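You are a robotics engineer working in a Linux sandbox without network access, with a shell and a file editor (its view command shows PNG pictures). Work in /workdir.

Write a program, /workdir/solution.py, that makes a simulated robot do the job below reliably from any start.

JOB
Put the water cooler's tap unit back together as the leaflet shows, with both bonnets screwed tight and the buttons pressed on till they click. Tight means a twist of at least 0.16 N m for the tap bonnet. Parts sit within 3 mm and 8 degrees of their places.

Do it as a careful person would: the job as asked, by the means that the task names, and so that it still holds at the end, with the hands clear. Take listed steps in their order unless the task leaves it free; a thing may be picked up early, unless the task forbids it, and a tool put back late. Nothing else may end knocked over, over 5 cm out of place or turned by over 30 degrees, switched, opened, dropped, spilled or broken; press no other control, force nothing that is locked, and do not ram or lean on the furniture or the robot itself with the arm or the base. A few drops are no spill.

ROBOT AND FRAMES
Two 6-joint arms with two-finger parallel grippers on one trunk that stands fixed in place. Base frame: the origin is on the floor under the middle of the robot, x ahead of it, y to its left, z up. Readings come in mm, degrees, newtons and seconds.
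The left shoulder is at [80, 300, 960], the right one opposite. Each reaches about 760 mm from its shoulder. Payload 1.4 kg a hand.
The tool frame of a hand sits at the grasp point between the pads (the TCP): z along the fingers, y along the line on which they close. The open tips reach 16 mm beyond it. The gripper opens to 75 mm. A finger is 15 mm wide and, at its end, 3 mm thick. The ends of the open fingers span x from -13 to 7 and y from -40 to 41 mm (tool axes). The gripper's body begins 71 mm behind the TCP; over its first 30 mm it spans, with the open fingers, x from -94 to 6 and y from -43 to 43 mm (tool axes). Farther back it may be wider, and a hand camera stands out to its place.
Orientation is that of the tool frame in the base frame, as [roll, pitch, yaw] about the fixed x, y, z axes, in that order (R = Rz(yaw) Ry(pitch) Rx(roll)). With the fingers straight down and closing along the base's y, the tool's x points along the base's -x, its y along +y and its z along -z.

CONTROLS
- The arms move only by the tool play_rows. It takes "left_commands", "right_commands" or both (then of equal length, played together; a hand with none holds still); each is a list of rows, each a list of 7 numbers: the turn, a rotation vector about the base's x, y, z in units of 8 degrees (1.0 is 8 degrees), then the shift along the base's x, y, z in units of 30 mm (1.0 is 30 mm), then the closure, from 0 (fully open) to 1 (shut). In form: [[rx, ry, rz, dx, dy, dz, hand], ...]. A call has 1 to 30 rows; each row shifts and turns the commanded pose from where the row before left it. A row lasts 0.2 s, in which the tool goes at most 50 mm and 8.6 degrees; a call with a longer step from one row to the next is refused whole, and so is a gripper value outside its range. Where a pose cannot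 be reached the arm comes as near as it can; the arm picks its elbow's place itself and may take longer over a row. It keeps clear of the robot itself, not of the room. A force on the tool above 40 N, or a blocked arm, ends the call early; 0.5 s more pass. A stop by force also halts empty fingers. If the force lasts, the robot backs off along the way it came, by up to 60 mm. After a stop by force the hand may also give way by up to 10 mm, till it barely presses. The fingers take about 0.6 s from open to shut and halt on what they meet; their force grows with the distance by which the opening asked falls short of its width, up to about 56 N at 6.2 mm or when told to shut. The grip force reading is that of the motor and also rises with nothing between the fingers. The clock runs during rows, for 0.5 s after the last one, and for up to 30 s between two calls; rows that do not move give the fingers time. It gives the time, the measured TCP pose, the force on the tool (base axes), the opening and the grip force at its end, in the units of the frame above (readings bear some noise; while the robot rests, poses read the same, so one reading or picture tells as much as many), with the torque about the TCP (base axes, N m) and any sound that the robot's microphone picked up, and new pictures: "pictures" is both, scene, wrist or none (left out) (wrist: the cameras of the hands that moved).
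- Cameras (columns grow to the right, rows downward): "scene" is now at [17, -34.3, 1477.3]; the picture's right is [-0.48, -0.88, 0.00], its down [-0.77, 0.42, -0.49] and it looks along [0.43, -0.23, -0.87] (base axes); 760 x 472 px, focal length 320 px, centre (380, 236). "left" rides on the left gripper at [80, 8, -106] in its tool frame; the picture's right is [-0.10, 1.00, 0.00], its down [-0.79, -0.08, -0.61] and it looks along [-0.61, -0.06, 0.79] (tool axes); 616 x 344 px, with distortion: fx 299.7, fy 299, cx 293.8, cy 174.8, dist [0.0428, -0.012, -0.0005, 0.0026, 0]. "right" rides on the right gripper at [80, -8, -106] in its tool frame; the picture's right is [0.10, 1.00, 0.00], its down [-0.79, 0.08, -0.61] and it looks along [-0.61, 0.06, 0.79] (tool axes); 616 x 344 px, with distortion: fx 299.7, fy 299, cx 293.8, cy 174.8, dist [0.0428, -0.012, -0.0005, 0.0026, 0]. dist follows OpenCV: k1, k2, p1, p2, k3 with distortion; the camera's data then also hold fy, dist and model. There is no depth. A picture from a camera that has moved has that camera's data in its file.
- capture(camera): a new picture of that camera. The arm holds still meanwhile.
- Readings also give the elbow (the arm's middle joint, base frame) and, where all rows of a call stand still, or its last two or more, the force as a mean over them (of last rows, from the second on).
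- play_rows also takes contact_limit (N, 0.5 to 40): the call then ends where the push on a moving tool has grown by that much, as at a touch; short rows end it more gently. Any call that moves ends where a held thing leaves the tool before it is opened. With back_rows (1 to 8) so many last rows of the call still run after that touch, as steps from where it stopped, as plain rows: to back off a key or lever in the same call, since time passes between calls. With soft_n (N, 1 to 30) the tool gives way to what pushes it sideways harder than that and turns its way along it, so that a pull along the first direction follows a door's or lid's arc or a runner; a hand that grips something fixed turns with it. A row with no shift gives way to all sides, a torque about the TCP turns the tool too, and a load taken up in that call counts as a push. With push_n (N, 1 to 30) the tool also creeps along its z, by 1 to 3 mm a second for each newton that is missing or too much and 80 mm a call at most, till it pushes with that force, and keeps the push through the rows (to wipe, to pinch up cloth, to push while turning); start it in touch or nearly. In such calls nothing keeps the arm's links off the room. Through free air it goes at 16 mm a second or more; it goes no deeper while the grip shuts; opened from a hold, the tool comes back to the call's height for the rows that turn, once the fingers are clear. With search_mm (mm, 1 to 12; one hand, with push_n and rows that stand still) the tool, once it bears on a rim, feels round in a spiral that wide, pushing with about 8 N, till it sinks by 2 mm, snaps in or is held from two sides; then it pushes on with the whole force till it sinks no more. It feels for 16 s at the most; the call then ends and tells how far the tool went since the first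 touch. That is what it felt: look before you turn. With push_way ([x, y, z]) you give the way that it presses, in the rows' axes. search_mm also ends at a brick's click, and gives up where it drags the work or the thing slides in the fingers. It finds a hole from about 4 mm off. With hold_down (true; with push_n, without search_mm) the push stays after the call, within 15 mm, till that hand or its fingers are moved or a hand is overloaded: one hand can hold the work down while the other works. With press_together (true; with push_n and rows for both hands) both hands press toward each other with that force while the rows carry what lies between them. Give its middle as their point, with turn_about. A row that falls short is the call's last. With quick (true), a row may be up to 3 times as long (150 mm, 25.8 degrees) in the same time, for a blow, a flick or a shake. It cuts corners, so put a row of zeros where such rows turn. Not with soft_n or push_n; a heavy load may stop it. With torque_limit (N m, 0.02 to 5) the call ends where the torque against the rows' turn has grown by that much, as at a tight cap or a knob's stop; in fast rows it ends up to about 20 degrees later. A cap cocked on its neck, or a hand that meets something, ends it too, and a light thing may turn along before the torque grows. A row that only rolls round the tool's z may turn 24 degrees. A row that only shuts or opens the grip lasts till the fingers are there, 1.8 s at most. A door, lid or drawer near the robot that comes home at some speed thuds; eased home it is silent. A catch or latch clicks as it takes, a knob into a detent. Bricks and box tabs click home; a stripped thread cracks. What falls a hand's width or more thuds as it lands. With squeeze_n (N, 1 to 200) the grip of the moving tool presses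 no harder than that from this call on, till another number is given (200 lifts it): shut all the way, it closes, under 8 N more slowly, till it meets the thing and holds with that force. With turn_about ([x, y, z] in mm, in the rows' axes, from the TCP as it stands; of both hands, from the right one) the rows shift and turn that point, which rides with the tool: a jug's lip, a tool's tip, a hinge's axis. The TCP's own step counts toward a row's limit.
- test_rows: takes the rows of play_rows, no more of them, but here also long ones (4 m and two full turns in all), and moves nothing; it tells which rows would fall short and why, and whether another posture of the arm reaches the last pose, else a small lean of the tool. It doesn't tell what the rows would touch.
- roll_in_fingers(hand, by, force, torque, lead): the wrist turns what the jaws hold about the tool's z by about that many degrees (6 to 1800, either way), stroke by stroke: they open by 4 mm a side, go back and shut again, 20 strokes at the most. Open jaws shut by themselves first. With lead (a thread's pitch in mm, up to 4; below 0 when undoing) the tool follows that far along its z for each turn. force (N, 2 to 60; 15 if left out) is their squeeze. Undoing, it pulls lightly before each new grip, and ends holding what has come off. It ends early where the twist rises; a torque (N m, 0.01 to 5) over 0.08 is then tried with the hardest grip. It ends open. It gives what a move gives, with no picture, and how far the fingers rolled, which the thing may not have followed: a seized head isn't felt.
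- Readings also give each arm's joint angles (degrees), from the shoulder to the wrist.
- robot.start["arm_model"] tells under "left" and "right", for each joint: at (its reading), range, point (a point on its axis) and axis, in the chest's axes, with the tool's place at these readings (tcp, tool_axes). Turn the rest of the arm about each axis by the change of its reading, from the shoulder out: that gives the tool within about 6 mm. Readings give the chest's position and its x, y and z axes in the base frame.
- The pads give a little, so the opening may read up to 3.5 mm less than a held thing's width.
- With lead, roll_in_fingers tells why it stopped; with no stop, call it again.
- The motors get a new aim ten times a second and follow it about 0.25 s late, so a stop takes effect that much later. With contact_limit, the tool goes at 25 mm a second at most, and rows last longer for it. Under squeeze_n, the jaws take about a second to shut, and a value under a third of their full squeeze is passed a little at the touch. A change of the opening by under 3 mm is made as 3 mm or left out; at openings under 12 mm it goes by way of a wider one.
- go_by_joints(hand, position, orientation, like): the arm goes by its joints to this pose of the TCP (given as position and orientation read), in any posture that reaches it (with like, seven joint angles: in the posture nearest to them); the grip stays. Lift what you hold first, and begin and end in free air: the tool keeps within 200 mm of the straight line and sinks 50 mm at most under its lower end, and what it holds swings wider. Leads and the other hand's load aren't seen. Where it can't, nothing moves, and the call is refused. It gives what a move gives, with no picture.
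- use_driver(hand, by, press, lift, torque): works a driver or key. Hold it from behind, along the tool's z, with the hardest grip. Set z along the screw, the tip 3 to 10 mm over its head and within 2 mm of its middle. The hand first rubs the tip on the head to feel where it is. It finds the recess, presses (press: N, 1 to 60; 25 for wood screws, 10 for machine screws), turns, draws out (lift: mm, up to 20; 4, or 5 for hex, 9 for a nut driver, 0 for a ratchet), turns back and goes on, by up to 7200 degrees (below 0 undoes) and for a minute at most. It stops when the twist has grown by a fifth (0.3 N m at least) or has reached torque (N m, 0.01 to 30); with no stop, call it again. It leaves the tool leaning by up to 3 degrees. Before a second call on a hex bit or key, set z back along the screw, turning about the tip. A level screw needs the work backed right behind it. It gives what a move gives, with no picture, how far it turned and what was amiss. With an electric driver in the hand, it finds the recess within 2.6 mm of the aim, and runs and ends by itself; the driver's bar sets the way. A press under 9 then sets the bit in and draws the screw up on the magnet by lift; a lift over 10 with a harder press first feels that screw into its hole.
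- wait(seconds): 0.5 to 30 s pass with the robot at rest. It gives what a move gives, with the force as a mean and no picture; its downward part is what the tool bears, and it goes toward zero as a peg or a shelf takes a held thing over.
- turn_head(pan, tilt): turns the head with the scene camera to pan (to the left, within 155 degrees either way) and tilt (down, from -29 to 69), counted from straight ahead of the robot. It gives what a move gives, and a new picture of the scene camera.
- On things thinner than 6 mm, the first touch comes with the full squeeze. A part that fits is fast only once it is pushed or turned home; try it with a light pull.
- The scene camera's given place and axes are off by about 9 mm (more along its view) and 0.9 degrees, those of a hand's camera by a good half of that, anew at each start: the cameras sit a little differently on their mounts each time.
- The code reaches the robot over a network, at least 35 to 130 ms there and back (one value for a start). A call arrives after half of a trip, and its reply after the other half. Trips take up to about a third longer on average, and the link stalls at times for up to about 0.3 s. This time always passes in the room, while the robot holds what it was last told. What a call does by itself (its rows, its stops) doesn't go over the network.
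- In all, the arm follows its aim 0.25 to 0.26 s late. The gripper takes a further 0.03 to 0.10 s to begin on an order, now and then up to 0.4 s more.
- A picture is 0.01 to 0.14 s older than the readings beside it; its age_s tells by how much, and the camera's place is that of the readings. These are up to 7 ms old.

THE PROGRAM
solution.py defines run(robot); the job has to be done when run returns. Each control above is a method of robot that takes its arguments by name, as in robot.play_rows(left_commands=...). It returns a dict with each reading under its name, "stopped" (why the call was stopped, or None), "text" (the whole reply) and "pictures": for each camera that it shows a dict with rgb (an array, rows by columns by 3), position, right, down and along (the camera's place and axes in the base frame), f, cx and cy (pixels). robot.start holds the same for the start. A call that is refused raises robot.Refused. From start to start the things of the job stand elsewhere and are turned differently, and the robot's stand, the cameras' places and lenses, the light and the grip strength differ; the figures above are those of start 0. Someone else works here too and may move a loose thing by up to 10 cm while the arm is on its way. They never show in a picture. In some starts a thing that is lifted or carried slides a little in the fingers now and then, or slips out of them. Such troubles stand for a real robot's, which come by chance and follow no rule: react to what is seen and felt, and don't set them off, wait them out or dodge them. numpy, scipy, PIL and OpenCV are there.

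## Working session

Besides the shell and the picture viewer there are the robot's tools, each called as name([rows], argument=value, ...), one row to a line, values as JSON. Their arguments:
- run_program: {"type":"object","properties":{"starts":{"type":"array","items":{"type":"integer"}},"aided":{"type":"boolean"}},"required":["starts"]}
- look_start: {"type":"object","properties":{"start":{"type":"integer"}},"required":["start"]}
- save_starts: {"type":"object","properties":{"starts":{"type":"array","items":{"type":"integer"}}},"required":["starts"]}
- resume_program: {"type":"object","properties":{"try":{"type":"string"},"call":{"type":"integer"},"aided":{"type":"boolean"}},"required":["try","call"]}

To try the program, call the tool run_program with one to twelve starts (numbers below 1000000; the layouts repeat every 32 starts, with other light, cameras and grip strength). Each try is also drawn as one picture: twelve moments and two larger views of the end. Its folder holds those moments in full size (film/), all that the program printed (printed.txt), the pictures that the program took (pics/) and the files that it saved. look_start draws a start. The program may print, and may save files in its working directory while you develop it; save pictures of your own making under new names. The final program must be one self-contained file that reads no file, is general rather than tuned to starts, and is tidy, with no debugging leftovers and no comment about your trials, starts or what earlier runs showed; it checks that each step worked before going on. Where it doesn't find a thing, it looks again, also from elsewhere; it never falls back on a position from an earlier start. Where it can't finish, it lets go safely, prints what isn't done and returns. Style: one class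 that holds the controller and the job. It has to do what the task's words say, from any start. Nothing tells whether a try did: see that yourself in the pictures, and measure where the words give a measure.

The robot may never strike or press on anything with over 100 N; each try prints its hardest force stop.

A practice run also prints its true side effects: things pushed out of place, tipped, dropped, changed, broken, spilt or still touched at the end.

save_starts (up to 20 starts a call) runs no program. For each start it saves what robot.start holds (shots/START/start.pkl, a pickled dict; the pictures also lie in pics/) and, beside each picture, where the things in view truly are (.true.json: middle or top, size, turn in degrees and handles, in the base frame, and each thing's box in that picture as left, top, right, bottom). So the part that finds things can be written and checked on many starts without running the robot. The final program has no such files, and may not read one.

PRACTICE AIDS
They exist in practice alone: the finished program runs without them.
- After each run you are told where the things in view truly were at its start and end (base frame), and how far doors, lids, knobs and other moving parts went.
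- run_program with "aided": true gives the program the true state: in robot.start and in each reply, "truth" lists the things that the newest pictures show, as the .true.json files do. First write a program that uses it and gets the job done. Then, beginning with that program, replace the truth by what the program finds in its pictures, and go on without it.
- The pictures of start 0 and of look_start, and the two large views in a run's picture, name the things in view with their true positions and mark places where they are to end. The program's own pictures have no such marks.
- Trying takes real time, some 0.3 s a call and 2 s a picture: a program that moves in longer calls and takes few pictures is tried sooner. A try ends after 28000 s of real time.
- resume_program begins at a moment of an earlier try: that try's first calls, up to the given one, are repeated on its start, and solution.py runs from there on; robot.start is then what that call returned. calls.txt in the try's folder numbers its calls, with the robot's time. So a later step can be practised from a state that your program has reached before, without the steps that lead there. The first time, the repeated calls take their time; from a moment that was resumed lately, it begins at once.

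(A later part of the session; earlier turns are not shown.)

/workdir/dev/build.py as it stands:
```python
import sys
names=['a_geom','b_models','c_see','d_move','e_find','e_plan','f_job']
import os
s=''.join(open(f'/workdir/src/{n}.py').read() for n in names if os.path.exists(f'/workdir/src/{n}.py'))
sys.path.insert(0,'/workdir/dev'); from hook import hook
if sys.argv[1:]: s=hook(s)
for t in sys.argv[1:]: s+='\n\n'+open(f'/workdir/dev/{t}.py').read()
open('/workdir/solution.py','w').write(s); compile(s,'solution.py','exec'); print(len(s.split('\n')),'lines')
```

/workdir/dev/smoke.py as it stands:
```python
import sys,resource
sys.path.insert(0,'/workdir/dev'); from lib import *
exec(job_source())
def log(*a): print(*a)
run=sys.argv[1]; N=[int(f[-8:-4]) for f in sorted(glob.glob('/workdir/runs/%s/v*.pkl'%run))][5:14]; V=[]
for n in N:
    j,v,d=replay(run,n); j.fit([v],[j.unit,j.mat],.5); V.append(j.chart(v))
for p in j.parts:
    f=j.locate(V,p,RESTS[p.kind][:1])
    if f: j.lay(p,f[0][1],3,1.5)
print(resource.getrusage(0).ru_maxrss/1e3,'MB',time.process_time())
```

View /tmp/a.png

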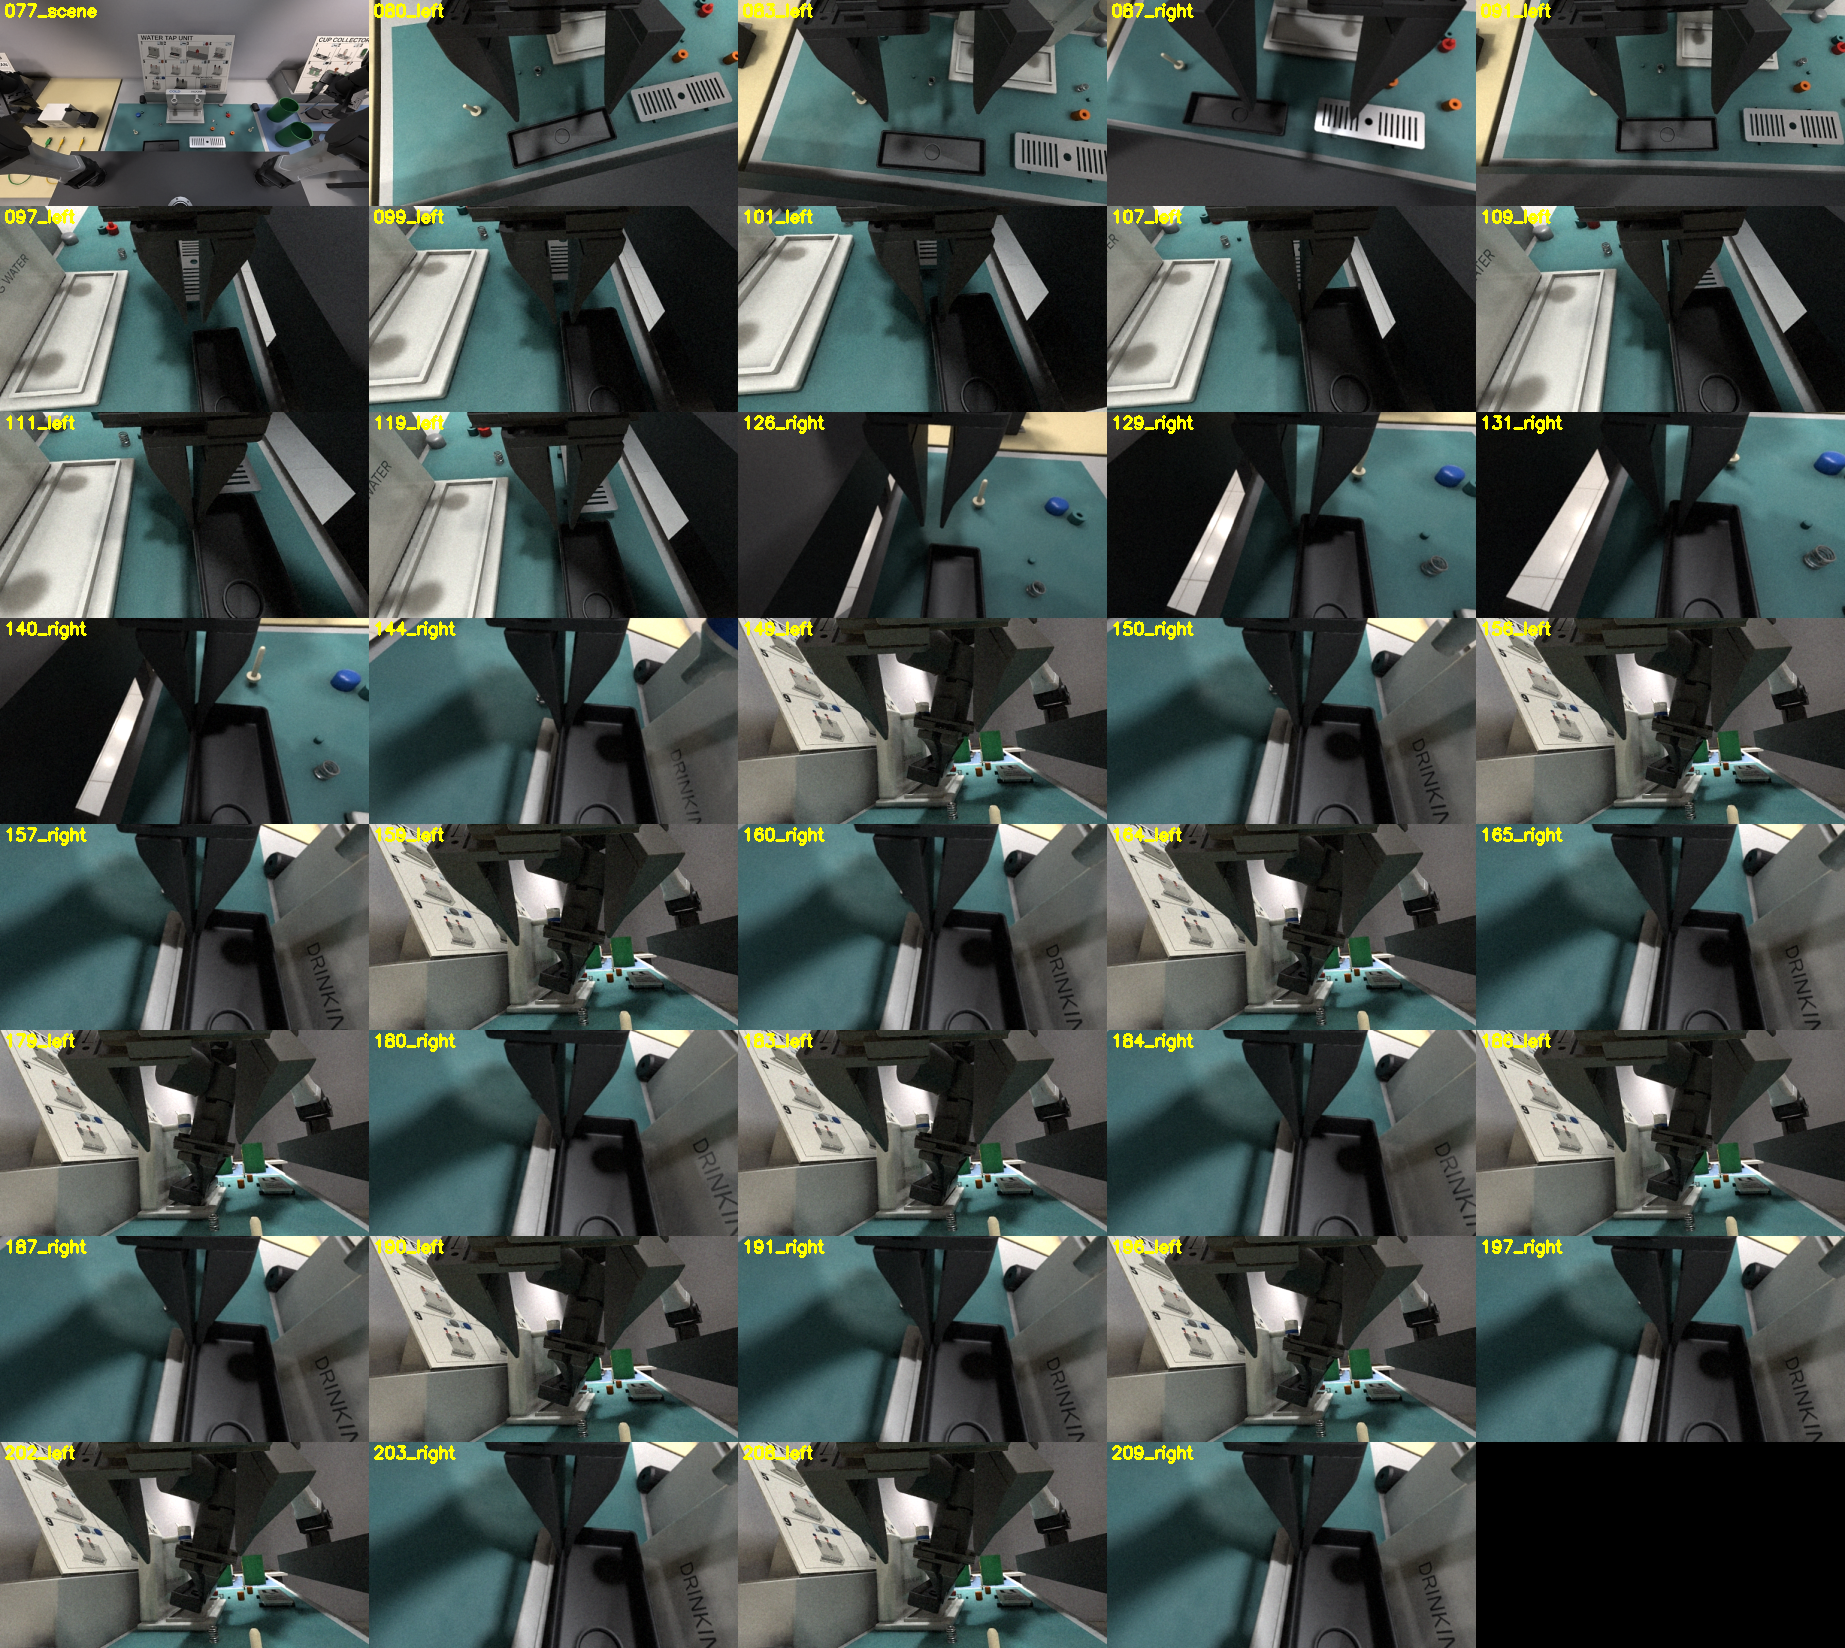

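```bash
cd /workdir; export OMP_NUM_THREADS=1 OPENBLAS_NUM_THREADS=1; python3 dev/build.py; awk 'length>120' solution.py | head; python3 -c "import ast;ast.parse(open('solution.py').read())"; python3 dev/smoke.py 031_start71 2>&1 | tail -1; rm -rf /tmp/src_051; cp -r src /tmp/src_051; cp solution.py /tmp/solution_051.py
```

```text
2332 lines
350.404 MB 9.602511427
```

run_program(starts=[509,510,511,512,513,514,515,516])

```text
start 509: the program ran to its end; ended at 2401 s after 1563 calls; force stops 0; side effects: none; picture: runs/051_start509/film.png
truly, at the start (base frame, mm): tap seal middle [548.0, 243.0, 751.0], turned 8.0 degrees; tap plunger middle [416.0, 423.0, 766.0], turned -51.0 degrees; tap seal middle [370.0, -162.0, 751.0], turned 160.0 degrees; tap plunger middle [629.0, -212.0, 766.0], turned 163.0 degrees; tap spring middle [410.0, -37.0, 748.0], turned 130.0 degrees; drip pan middle [307.0, 189.0, 752.0], turned -83.0 degrees; drip float middle [549.0, -309.0, 752.0], turned 20.0 degrees; drip grille middle [339.0, -24.0, 755.0], turned -88.0 degrees; blue tap button middle [395.0, 160.0, 748.0], turned 116.0 degrees; tap bonnet middle [437.0, -213.0, 757.0], turned 59.0 degrees; grey tap button middle [308.0, -288.0, 748.0], turned 151.0 degrees; cup tube middle [358.0, -415.0, 805.0], turned -90.0 degrees; cup tube middle [502.0, -415.0, 805.0], turned -90.0 degrees; cooler tap unit middle [510.0, 80.0, 829.0], turned -90.0 degrees; top plate middle [345.0, -700.0, 761.0], turned -90.0 degrees; tap unit leaflet middle [694.0, 80.0, 973.0], turned -90.0 degrees
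truly, at the end (base frame, mm): drip pan middle [489.0, 78.0, 764.0], turned -90.0 degrees; drip grille middle [489.0, 78.0, 775.0], turned 90.0 degrees; tap bonnet middle [488.0, 130.0, 932.0], turned -128.0 degrees; blue tap button middle [489.0, 129.0, 970.0], turned 117.0 degrees; tap bonnet middle [490.0, 26.0, 932.0], turned -116.0 degrees; grey tap button middle [489.0, 25.0, 970.0], turned -168.0 degrees; cup tube middle [358.0, -415.0, 805.0], turned -90.0 degrees; yellow plug middle [339.0, 577.0, 745.0], turned -90.0 degrees; cup tube middle [502.0, -415.0, 805.0], turned -90.0 degrees; yellow lead middle [218.0, 625.0, 743.0]; yellow plug middle [339.0, 673.0, 745.0], turned -90.0 degrees; top plate middle [345.0, -700.0, 761.0], turned -90.0 degrees; green plug middle [337.0, 737.0, 745.0], turned -90.0 degrees; cup collector base middle [510.0, -700.0, 824.0], turned -90.0 degrees
Trouble: the seal slipped out
Trouble: the spring slipped out
Trouble: the spring has moved
Trouble: the spring has moved
Trouble: the spring has moved
Trouble: the spring has moved
The tap unit is assembled.

start 510: the program ran to its end; ended at 1885 s after 881 calls; force stops 0; side effects: none; picture: runs/051_start510/film.png
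truly, at the start (base frame, mm): tap plunger middle [447.0, 8.0, 766.0], turned -128.0 degrees; tap spring middle [612.0, 233.0, 748.0], turned 34.0 degrees; tap seal middle [559.0, 171.0, 751.0], turned -54.0 degrees; tap plunger middle [431.0, -247.0, 766.0], turned -140.0 degrees; tap spring middle [415.0, 73.0, 748.0], turned 167.0 degrees; drip pan middle [386.0, 204.0, 752.0], turned -89.0 degrees; drip float middle [476.0, -214.0, 752.0], turned -91.0 degrees; drip grille middle [385.0, -75.0, 755.0], turned -90.0 degrees; tap bonnet middle [510.0, 286.0, 757.0], turned 101.0 degrees; blue tap button middle [592.0, 337.0, 748.0], turned 107.0 degrees; tap bonnet middle [520.0, -285.0, 757.0], turned 129.0 degrees; grey tap button middle [523.0, -364.0, 748.0], turned 6.0 degrees; cup tube middle [408.0, -465.0, 805.0], turned -90.0 degrees; cup tube middle [552.0, -465.0, 805.0], turned -90.0 degrees; cooler tap unit middle [560.0, 30.0, 829.0], turned -90.0 degrees; yellow plug middle [389.0, 527.0, 745.0], turned -90.0 degrees
truly, at the end (base frame, mm): tap seal middle [543.0, 82.0, 917.0], turned -153.0 degrees; tap plunger middle [543.0, 82.0, 943.0], turned -110.0 degrees; tap spring middle [543.0, 83.0, 940.0], turned 4.0 degrees; tap seal middle [544.0, -22.0, 917.0], turned -67.0 degrees; tap plunger middle [544.0, -22.0, 943.0], turned -121.0 degrees; drip pan middle [542.0, 31.0, 764.0], turned -90.0 degrees; drip grille middle [542.0, 31.0, 775.0], turned 90.0 degrees; tap bonnet middle [510.0, 286.0, 757.0], turned 101.0 degrees; blue tap button middle [592.0, 337.0, 748.0], turned 107.0 degrees; tap bonnet middle [520.0, -285.0, 757.0], turned 129.0 degrees; grey tap button middle [517.0, -371.0, 748.0], turned -18.0 degrees; cup tube middle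 [409.0, -477.0, 805.0], turned -93.0 degrees; yellow lead middle [268.0, 575.0, 743.0]; yellow plug middle [389.0, 527.0, 745.0], turned -90.0 degrees; yellow plug middle [389.0, 623.0, 745.0], turned -90.0 degrees; cup tube middle [552.0, -465.0, 805.0], turned -90.0 degrees
Trouble: the spring slipped out
Trouble: the spring has moved
Trouble: the fingers missed the spring
Trouble: the spring has moved
Trouble: the spring has moved
Trouble: the spring has moved
Trouble: found no way to grasp the spring and seat it
Trouble: the spring has moved
Trouble: the spring has moved
Trouble: the spring has moved
Trouble: the spring has moved
Trouble: the spring has moved
Trouble: the spring has moved
Trouble: the spring has moved
Trouble: the fingers missed the spring
Trouble: the spring has moved
Trouble: the spring has moved
Trouble: the spring has moved
Trouble: the spring has moved
Trouble: the fingers missed the spring
Not done: spring, bonnet, bonnet, blue button, grey button

start 511: the program ran to its end; ended at 1814 s after 1127 calls; force stops 0; side effects: none; picture: runs/051_start511/film.png
truly, at the start (base frame, mm): tap seal middle [446.0, -135.0, 751.0], turned -152.0 degrees; tap plunger middle [411.0, 117.0, 766.0], turned 0.0 degrees; tap spring middle [324.0, 67.0, 748.0], turned 21.0 degrees; tap seal middle [582.0, -490.0, 751.0], turned -151.0 degrees; tap plunger middle [626.0, -335.0, 766.0], turned -118.0 degrees; tap spring middle [479.0, -362.0, 748.0], turned -1.0 degrees; drip pan middle [398.0, -3.0, 752.0], turned -88.0 degrees; drip float middle [355.0, -364.0, 752.0], turned 93.0 degrees; drip grille middle [385.0, -225.0, 755.0], turned -90.0 degrees; tap bonnet middle [552.0, 81.0, 757.0], turned -112.0 degrees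; blue tap button middle [558.0, 12.0, 748.0], turned -86.0 degrees; tap bonnet middle [550.0, -322.0, 757.0], turned 92.0 degrees; grey tap button middle [408.0, -346.0, 748.0], turned 80.0 degrees; yellow plug middle [389.0, 377.0, 745.0], turned -90.0 degrees; yellow lead middle [268.0, 425.0, 743.0]; yellow plug middle [389.0, 473.0, 745.0], turned -90.0 degrees
truly, at the end (base frame, mm): tap plunger middle [540.0, -69.0, 943.0], turned -32.0 degrees; tap plunger middle [542.0, -173.0, 943.0], turned -109.0 degrees; drip pan middle [540.0, -122.0, 764.0], turned -89.0 degrees; drip grille middle [540.0, -123.0, 775.0], turned 91.0 degrees; tap bonnet middle [540.0, -69.0, 932.0], turned 167.0 degrees; blue tap button middle [540.0, -69.0, 970.0], turned -94.0 degrees; tap bonnet middle [542.0, -173.0, 932.0], turned -174.0 degrees; grey tap button middle [542.0, -173.0, 970.0], turned 100.0 degrees; cup tube middle [408.0, -615.0, 805.0], turned -90.0 degrees; yellow lead middle [268.0, 425.0, 743.0]; yellow plug middle [389.0, 473.0, 745.0], turned -90.0 degrees; green plug middle [387.0, 537.0, 745.0], turned -90.0 degrees; yellow plug middle [389.0, 377.0, 745.0], turned -90.0 degrees; cup tube middle [552.0, -615.0, 805.0], turned -90.0 degrees
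The tap unit is assembled.

start 512: the program ran to its end; ended at 2853 s after 1827 calls; force stops 0; side effects: none; picture: runs/051_start512/film.png
truly, at the start (base frame, mm): tap seal middle [565.0, 106.0, 751.0], turned -132.0 degrees; tap plunger middle [505.0, 157.0, 766.0], turned -169.0 degrees; tap spring middle [456.0, 158.0, 748.0], turned -100.0 degrees; tap seal middle [406.0, -385.0, 751.0], turned 129.0 degrees; tap plunger middle [372.0, -343.0, 766.0], turned 73.0 degrees; tap spring middle [500.0, -284.0, 748.0], turned -3.0 degrees; drip pan middle [452.0, 33.0, 752.0], turned 54.0 degrees; drip float middle [507.0, -236.0, 752.0], turned 45.0 degrees; drip grille middle [435.0, -225.0, 755.0], turned -90.0 degrees; tap bonnet middle [652.0, 32.0, 757.0], turned -96.0 degrees; blue tap button middle [605.0, 199.0, 748.0], turned -157.0 degrees; tap bonnet middle [651.0, -333.0, 757.0], turned -178.0 degrees; grey tap button middle [530.0, -377.0, 748.0], turned 10.0 degrees; yellow lead middle [318.0, 425.0, 743.0]; yellow plug middle [439.0, 377.0, 745.0], turned -90.0 degrees; cup tube middle [458.0, -615.0, 805.0], turned -90.0 degrees
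truly, at the end (base frame, mm): tap plunger middle [590.0, -69.0, 943.0], turned 177.0 degrees; tap plunger middle [592.0, -173.0, 943.0], turned 126.0 degrees; drip pan middle [590.0, -122.0, 764.0], turned 91.0 degrees; drip grille middle [590.0, -122.0, 775.0], turned 91.0 degrees; tap bonnet middle [592.0, -173.0, 932.0], turned -159.0 degrees; blue tap button middle [590.0, -69.0, 970.0], turned 175.0 degrees; tap bonnet middle [591.0, -69.0, 932.0], turned 141.0 degrees; grey tap button middle [592.0, -173.0, 970.0], turned 31.0 degrees; yellow lead middle [318.0, 425.0, 743.0]; cup tube middle [458.0, -615.0, 805.0], turned -90.0 degrees; yellow plug middle [439.0, 473.0, 745.0], turned -90.0 degrees; green plug middle [436.0, 537.0, 745.0], turned -90.0 degrees; yellow plug middle [439.0, 377.0, 745.0], turned -90.0 degrees; cup tube middle [602.0, -615.0, 805.0], turned -90.0 degrees
Trouble: the spring slipped out
Trouble: the bonnet lies the other way round
Trouble: the hand did not reach the bonnet
Trouble: the bonnet lies the other way round
Trouble: the hand did not reach the bonnet
The tap unit is assembled.

start 513: the program ran to its end; ended at 1986 s after 1173 calls; force stops 0; side effects: none; picture: runs/051_start513/film.png
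truly, at the start (base frame, mm): tap seal middle [380.0, 424.0, 751.0], turned 175.0 degrees; tap spring middle [532.0, 279.0, 748.0], turned 2.0 degrees; tap seal middle [324.0, -239.0, 751.0], turned -135.0 degrees; tap plunger middle [671.0, -160.0, 766.0], turned 167.0 degrees; tap spring middle [535.0, -182.0, 748.0], turned -5.0 degrees; drip pan middle [356.0, 292.0, 752.0], turned -78.0 degrees; drip float middle [441.0, -231.0, 752.0], turned 90.0 degrees; drip grille middle [335.0, -25.0, 755.0], turned -90.0 degrees; tap bonnet middle [447.0, 223.0, 757.0], turned -24.0 degrees; blue tap button middle [360.0, 113.0, 748.0], turned 7.0 degrees; tap bonnet middle [415.0, -88.0, 757.0], turned -22.0 degrees; grey tap button middle [392.0, -300.0, 748.0], turned -173.0 degrees; cup tube middle [358.0, -415.0, 805.0], turned -90.0 degrees; cup tube middle [502.0, -415.0, 805.0], turned -90.0 degrees; cooler tap unit middle [510.0, 80.0, 829.0], turned -90.0 degrees; tap unit leaflet middle [694.0, 80.0, 973.0], turned -90.0 degrees
truly, at the end (base frame, mm): tap plunger middle [491.0, 132.0, 943.0], turned 141.0 degrees; tap plunger middle [491.0, 28.0, 943.0], turned 147.0 degrees; drip pan middle [491.0, 80.0, 764.0], turned -90.0 degrees; drip grille middle [492.0, 80.0, 775.0], turned -90.0 degrees; tap bonnet middle [491.0, 28.0, 932.0], turned 170.0 degrees; blue tap button middle [491.0, 132.0, 970.0], turned -3.0 degrees; tap bonnet middle [491.0, 132.0, 932.0], turned -119.0 degrees; grey tap button middle [491.0, 28.0, 970.0], turned -106.0 degrees; cup tube middle [358.0, -415.0, 805.0], turned -90.0 degrees; yellow plug middle [339.0, 577.0, 745.0], turned -90.0 degrees; cup tube middle [502.0, -415.0, 805.0], turned -90.0 degrees; yellow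 lead middle [218.0, 625.0, 743.0]; yellow plug middle [339.0, 673.0, 745.0], turned -90.0 degrees; top plate middle [345.0, -700.0, 761.0], turned -90.0 degrees; green plug middle [337.0, 737.0, 745.0], turned -90.0 degrees; cup collector base middle [510.0, -700.0, 824.0], turned -90.0 degrees
Trouble: the hand did not reach the pan
The tap unit is assembled.

start 514: the program ran to its end; ended at 2900 s after 2024 calls; force stops 0; side effects: none; picture: runs/051_start514/film.png
truly, at the start (base frame, mm): tap seal middle [563.0, 224.0, 751.0], turned -115.0 degrees; tap plunger middle [455.0, 213.0, 766.0], turned 39.0 degrees; tap spring middle [548.0, 261.0, 748.0], turned -129.0 degrees; tap seal middle [528.0, -299.0, 751.0], turned -132.0 degrees; tap plunger middle [611.0, -180.0, 766.0], turned 13.0 degrees; tap spring middle [671.0, -195.0, 748.0], turned -25.0 degrees; drip pan middle [467.0, 82.0, 752.0], turned -92.0 degrees; drip float middle [555.0, -214.0, 752.0], turned -118.0 degrees; drip grille middle [434.0, -126.0, 755.0], turned -86.0 degrees; tap bonnet middle [667.0, 124.0, 757.0], turned 71.0 degrees; blue tap button middle [630.0, 303.0, 748.0], turned -158.0 degrees; tap bonnet middle [607.0, -286.0, 757.0], turned -44.0 degrees; grey tap button middle [472.0, -294.0, 748.0], turned 118.0 degrees; yellow lead middle [318.0, 525.0, 743.0]; cup tube middle [458.0, -515.0, 805.0], turned -90.0 degrees; yellow plug middle [439.0, 477.0, 745.0], turned -90.0 degrees
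truly, at the end (base frame, mm): tap seal middle [590.0, 154.0, 749.0], turned -59.0 degrees; tap plunger middle [430.0, 108.0, 747.0], turned 162.0 degrees; tap plunger middle [592.0, -73.0, 943.0], turned 28.0 degrees; drip pan middle [590.0, -22.0, 764.0], turned -89.0 degrees; drip grille middle [589.0, -22.0, 775.0], turned 91.0 degrees; tap bonnet middle [592.0, -73.0, 932.0], turned 118.0 degrees; blue tap button middle [450.0, 108.0, 748.0], turned 30.0 degrees; tap bonnet middle [590.0, 31.0, 932.0], turned 149.0 degrees; grey tap button middle [472.0, -294.0, 748.0], turned 118.0 degrees; cup tube middle [458.0, -515.0, 805.0], turned -90.0 degrees; yellow plug middle [439.0, 573.0, 745.0], turned -90.0 degrees; green plug middle [437.0, 637.0, 745.0], turned -90.0 degrees; yellow plug middle [439.0, 477.0, 745.0], turned -90.0 degrees; cup tube middle [602.0, -515.0, 805.0], turned -90.0 degrees; yellow lead middle [318.0, 525.0, 743.0]; top plate middle [445.0, -800.0, 761.0], turned -90.0 degrees
Trouble: the grille slipped out
Trouble: the way with the spring is blocked
Trouble: found no way to the bonnet
Trouble: the bonnet has moved
Trouble: the way with the blue button is blocked
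Trouble: the way with the blue button is blocked
Trouble: the blue button slipped out
Trouble: the blue button has moved
Trouble: the way with the blue button is blocked
Trouble: the way with the blue button is blocked
Trouble: the way with the blue button is blocked
Trouble: the way with the blue button is blocked
Trouble: the way with the blue button is blocked
Trouble: the way with the blue button is blocked
Trouble: the way with the blue button is blocked
Trouble: the way with the blue button is blocked
Trouble: the way with the blue button is blocked
Trouble: the way with the blue button is blocked
Trouble: the way with the blue button is blocked
Trouble: the way with the blue button is blocked
Trouble: the way with the blue button is blocked
Trouble: the way with the blue button is blocked
Not done: blue button, grey button
Trouble: the way with the blue button is blocked
Trouble: the left hand did not get out of the way

start 515: the program ran to its end; ended at 1991 s after 1210 calls; force stops 0; side effects: none; picture: runs/051_start515/film.png
truly, at the start (base frame, mm): tap seal middle [509.0, 278.0, 751.0], turned 88.0 degrees; tap plunger middle [447.0, 260.0, 766.0], turned -39.0 degrees; tap spring middle [539.0, 167.0, 748.0], turned 172.0 degrees; tap seal middle [427.0, -245.0, 751.0], turned 59.0 degrees; tap plunger middle [633.0, -215.0, 766.0], turned 75.0 degrees; tap spring middle [675.0, -185.0, 748.0], turned 22.0 degrees; drip pan middle [436.0, 57.0, 752.0], turned 44.0 degrees; drip float middle [691.0, -294.0, 752.0], turned -91.0 degrees; drip grille middle [435.0, -125.0, 755.0], turned -90.0 degrees; tap bonnet middle [607.0, 260.0, 757.0], turned -90.0 degrees; blue tap button middle [646.0, 144.0, 748.0], turned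 122.0 degrees; tap bonnet middle [368.0, -287.0, 757.0], turned 39.0 degrees; grey tap button middle [524.0, -151.0, 748.0], turned -98.0 degrees; yellow lead middle [318.0, 525.0, 743.0]; cup tube middle [458.0, -515.0, 805.0], turned -90.0 degrees; yellow plug middle [439.0, 477.0, 745.0], turned -90.0 degrees
truly, at the end (base frame, mm): tap plunger middle [590.0, 30.0, 943.0], turned -61.0 degrees; tap plunger middle [592.0, -74.0, 943.0], turned 87.0 degrees; drip pan middle [590.0, -23.0, 764.0], turned 92.0 degrees; drip grille middle [589.0, -24.0, 775.0], turned -88.0 degrees; tap bonnet middle [589.0, 30.0, 932.0], turned -180.0 degrees; blue tap button middle [590.0, 30.0, 970.0], turned 104.0 degrees; tap bonnet middle [592.0, -74.0, 932.0], turned 140.0 degrees; grey tap button middle [592.0, -74.0, 970.0], turned -97.0 degrees; cup tube middle [458.0, -515.0, 805.0], turned -90.0 degrees; yellow lead middle [318.0, 525.0, 743.0]; yellow plug middle [439.0, 477.0, 745.0], turned -90.0 degrees; yellow plug middle [439.0, 573.0, 745.0], turned -90.0 degrees; green plug middle [437.0, 637.0, 745.0], turned -90.0 degrees; cup tube middle [602.0, -515.0, 805.0], turned -90.0 degrees; top plate middle [445.0, -800.0, 761.0], turned -90.0 degrees
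Trouble: the seal has moved
Trouble: the hand did not reach the bonnet
The tap unit is assembled.

start 516: the program ran to its end; ended at 2039 s after 1226 calls; force stops 0; side effects: none; picture: runs/051_start516/film.png
truly, at the start (base frame, mm): tap seal middle [478.0, 256.0, 751.0], turned -165.0 degrees; tap plunger middle [594.0, 126.0, 766.0], turned -175.0 degrees; tap seal middle [477.0, -241.0, 751.0], turned -98.0 degrees; tap plunger middle [372.0, -50.0, 766.0], turned -142.0 degrees; tap spring middle [557.0, -337.0, 748.0], turned 134.0 degrees; drip pan middle [428.0, 107.0, 752.0], turned 63.0 degrees; drip float middle [508.0, -363.0, 752.0], turned -90.0 degrees; drip grille middle [435.0, -125.0, 755.0], turned -90.0 degrees; tap bonnet middle [561.0, 210.0, 757.0], turned 167.0 degrees; blue tap button middle [752.0, 217.0, 748.0], turned 32.0 degrees; tap bonnet middle [604.0, -180.0, 757.0], turned -79.0 degrees; grey tap button middle [700.0, -254.0, 748.0], turned -9.0 degrees; cup tube middle [458.0, -515.0, 805.0], turned -90.0 degrees; cup tube middle [602.0, -515.0, 805.0], turned -90.0 degrees; cooler tap unit middle [610.0, -20.0, 829.0], turned -90.0 degrees; yellow plug middle [439.0, 477.0, 745.0], turned -90.0 degrees
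truly, at the end (base frame, mm): tap plunger middle [592.0, -73.0, 943.0], turned 165.0 degrees; tap plunger middle [590.0, 31.0, 943.0], turned -118.0 degrees; drip pan middle [590.0, -22.0, 764.0], turned 91.0 degrees; drip grille middle [589.0, -23.0, 775.0], turned -89.0 degrees; tap bonnet middle [592.0, -73.0, 932.0], turned 157.0 degrees; blue tap button middle [590.0, 31.0, 970.0], turned 14.0 degrees; tap bonnet middle [590.0, 31.0, 932.0], turned -138.0 degrees; grey tap button middle [592.0, -73.0, 970.0], turned -38.0 degrees; cup tube middle [458.0, -515.0, 805.0], turned -90.0 degrees; yellow lead middle [318.0, 525.0, 743.0]; yellow plug middle [439.0, 477.0, 745.0], turned -90.0 degrees; yellow plug middle [439.0, 573.0, 745.0], turned -90.0 degrees; green plug middle [437.0, 637.0, 745.0], turned -90.0 degrees; cup tube middle [602.0, -515.0, 805.0], turned -90.0 degrees; top plate middle [445.0, -800.0, 761.0], turned -90.0 degrees
Trouble: the hand did not reach the bonnet
Trouble: the hand did not reach the bonnet
The tap unit is assembled.
```

```bash
cd /workdir; ls -d runs/051* 2>/dev/null || ls -d */051* | head -20; wc -l src/*.py solution.py
```

```text
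runs/051_start509
runs/051_start510
runs/051_start511
runs/051_start512
runs/051_start513
runs/051_start514
runs/051_start515
runs/051_start516
   347 src/a_geom.py
   248 src/b_models.py
    74 src/b_models_dev.py
   289 src/c_see.py
   288 src/d_move.py
   165 src/e_find.py
   228 src/e_plan.py
   766 src/f_job.py
  2331 solution.py
  4736 total
```

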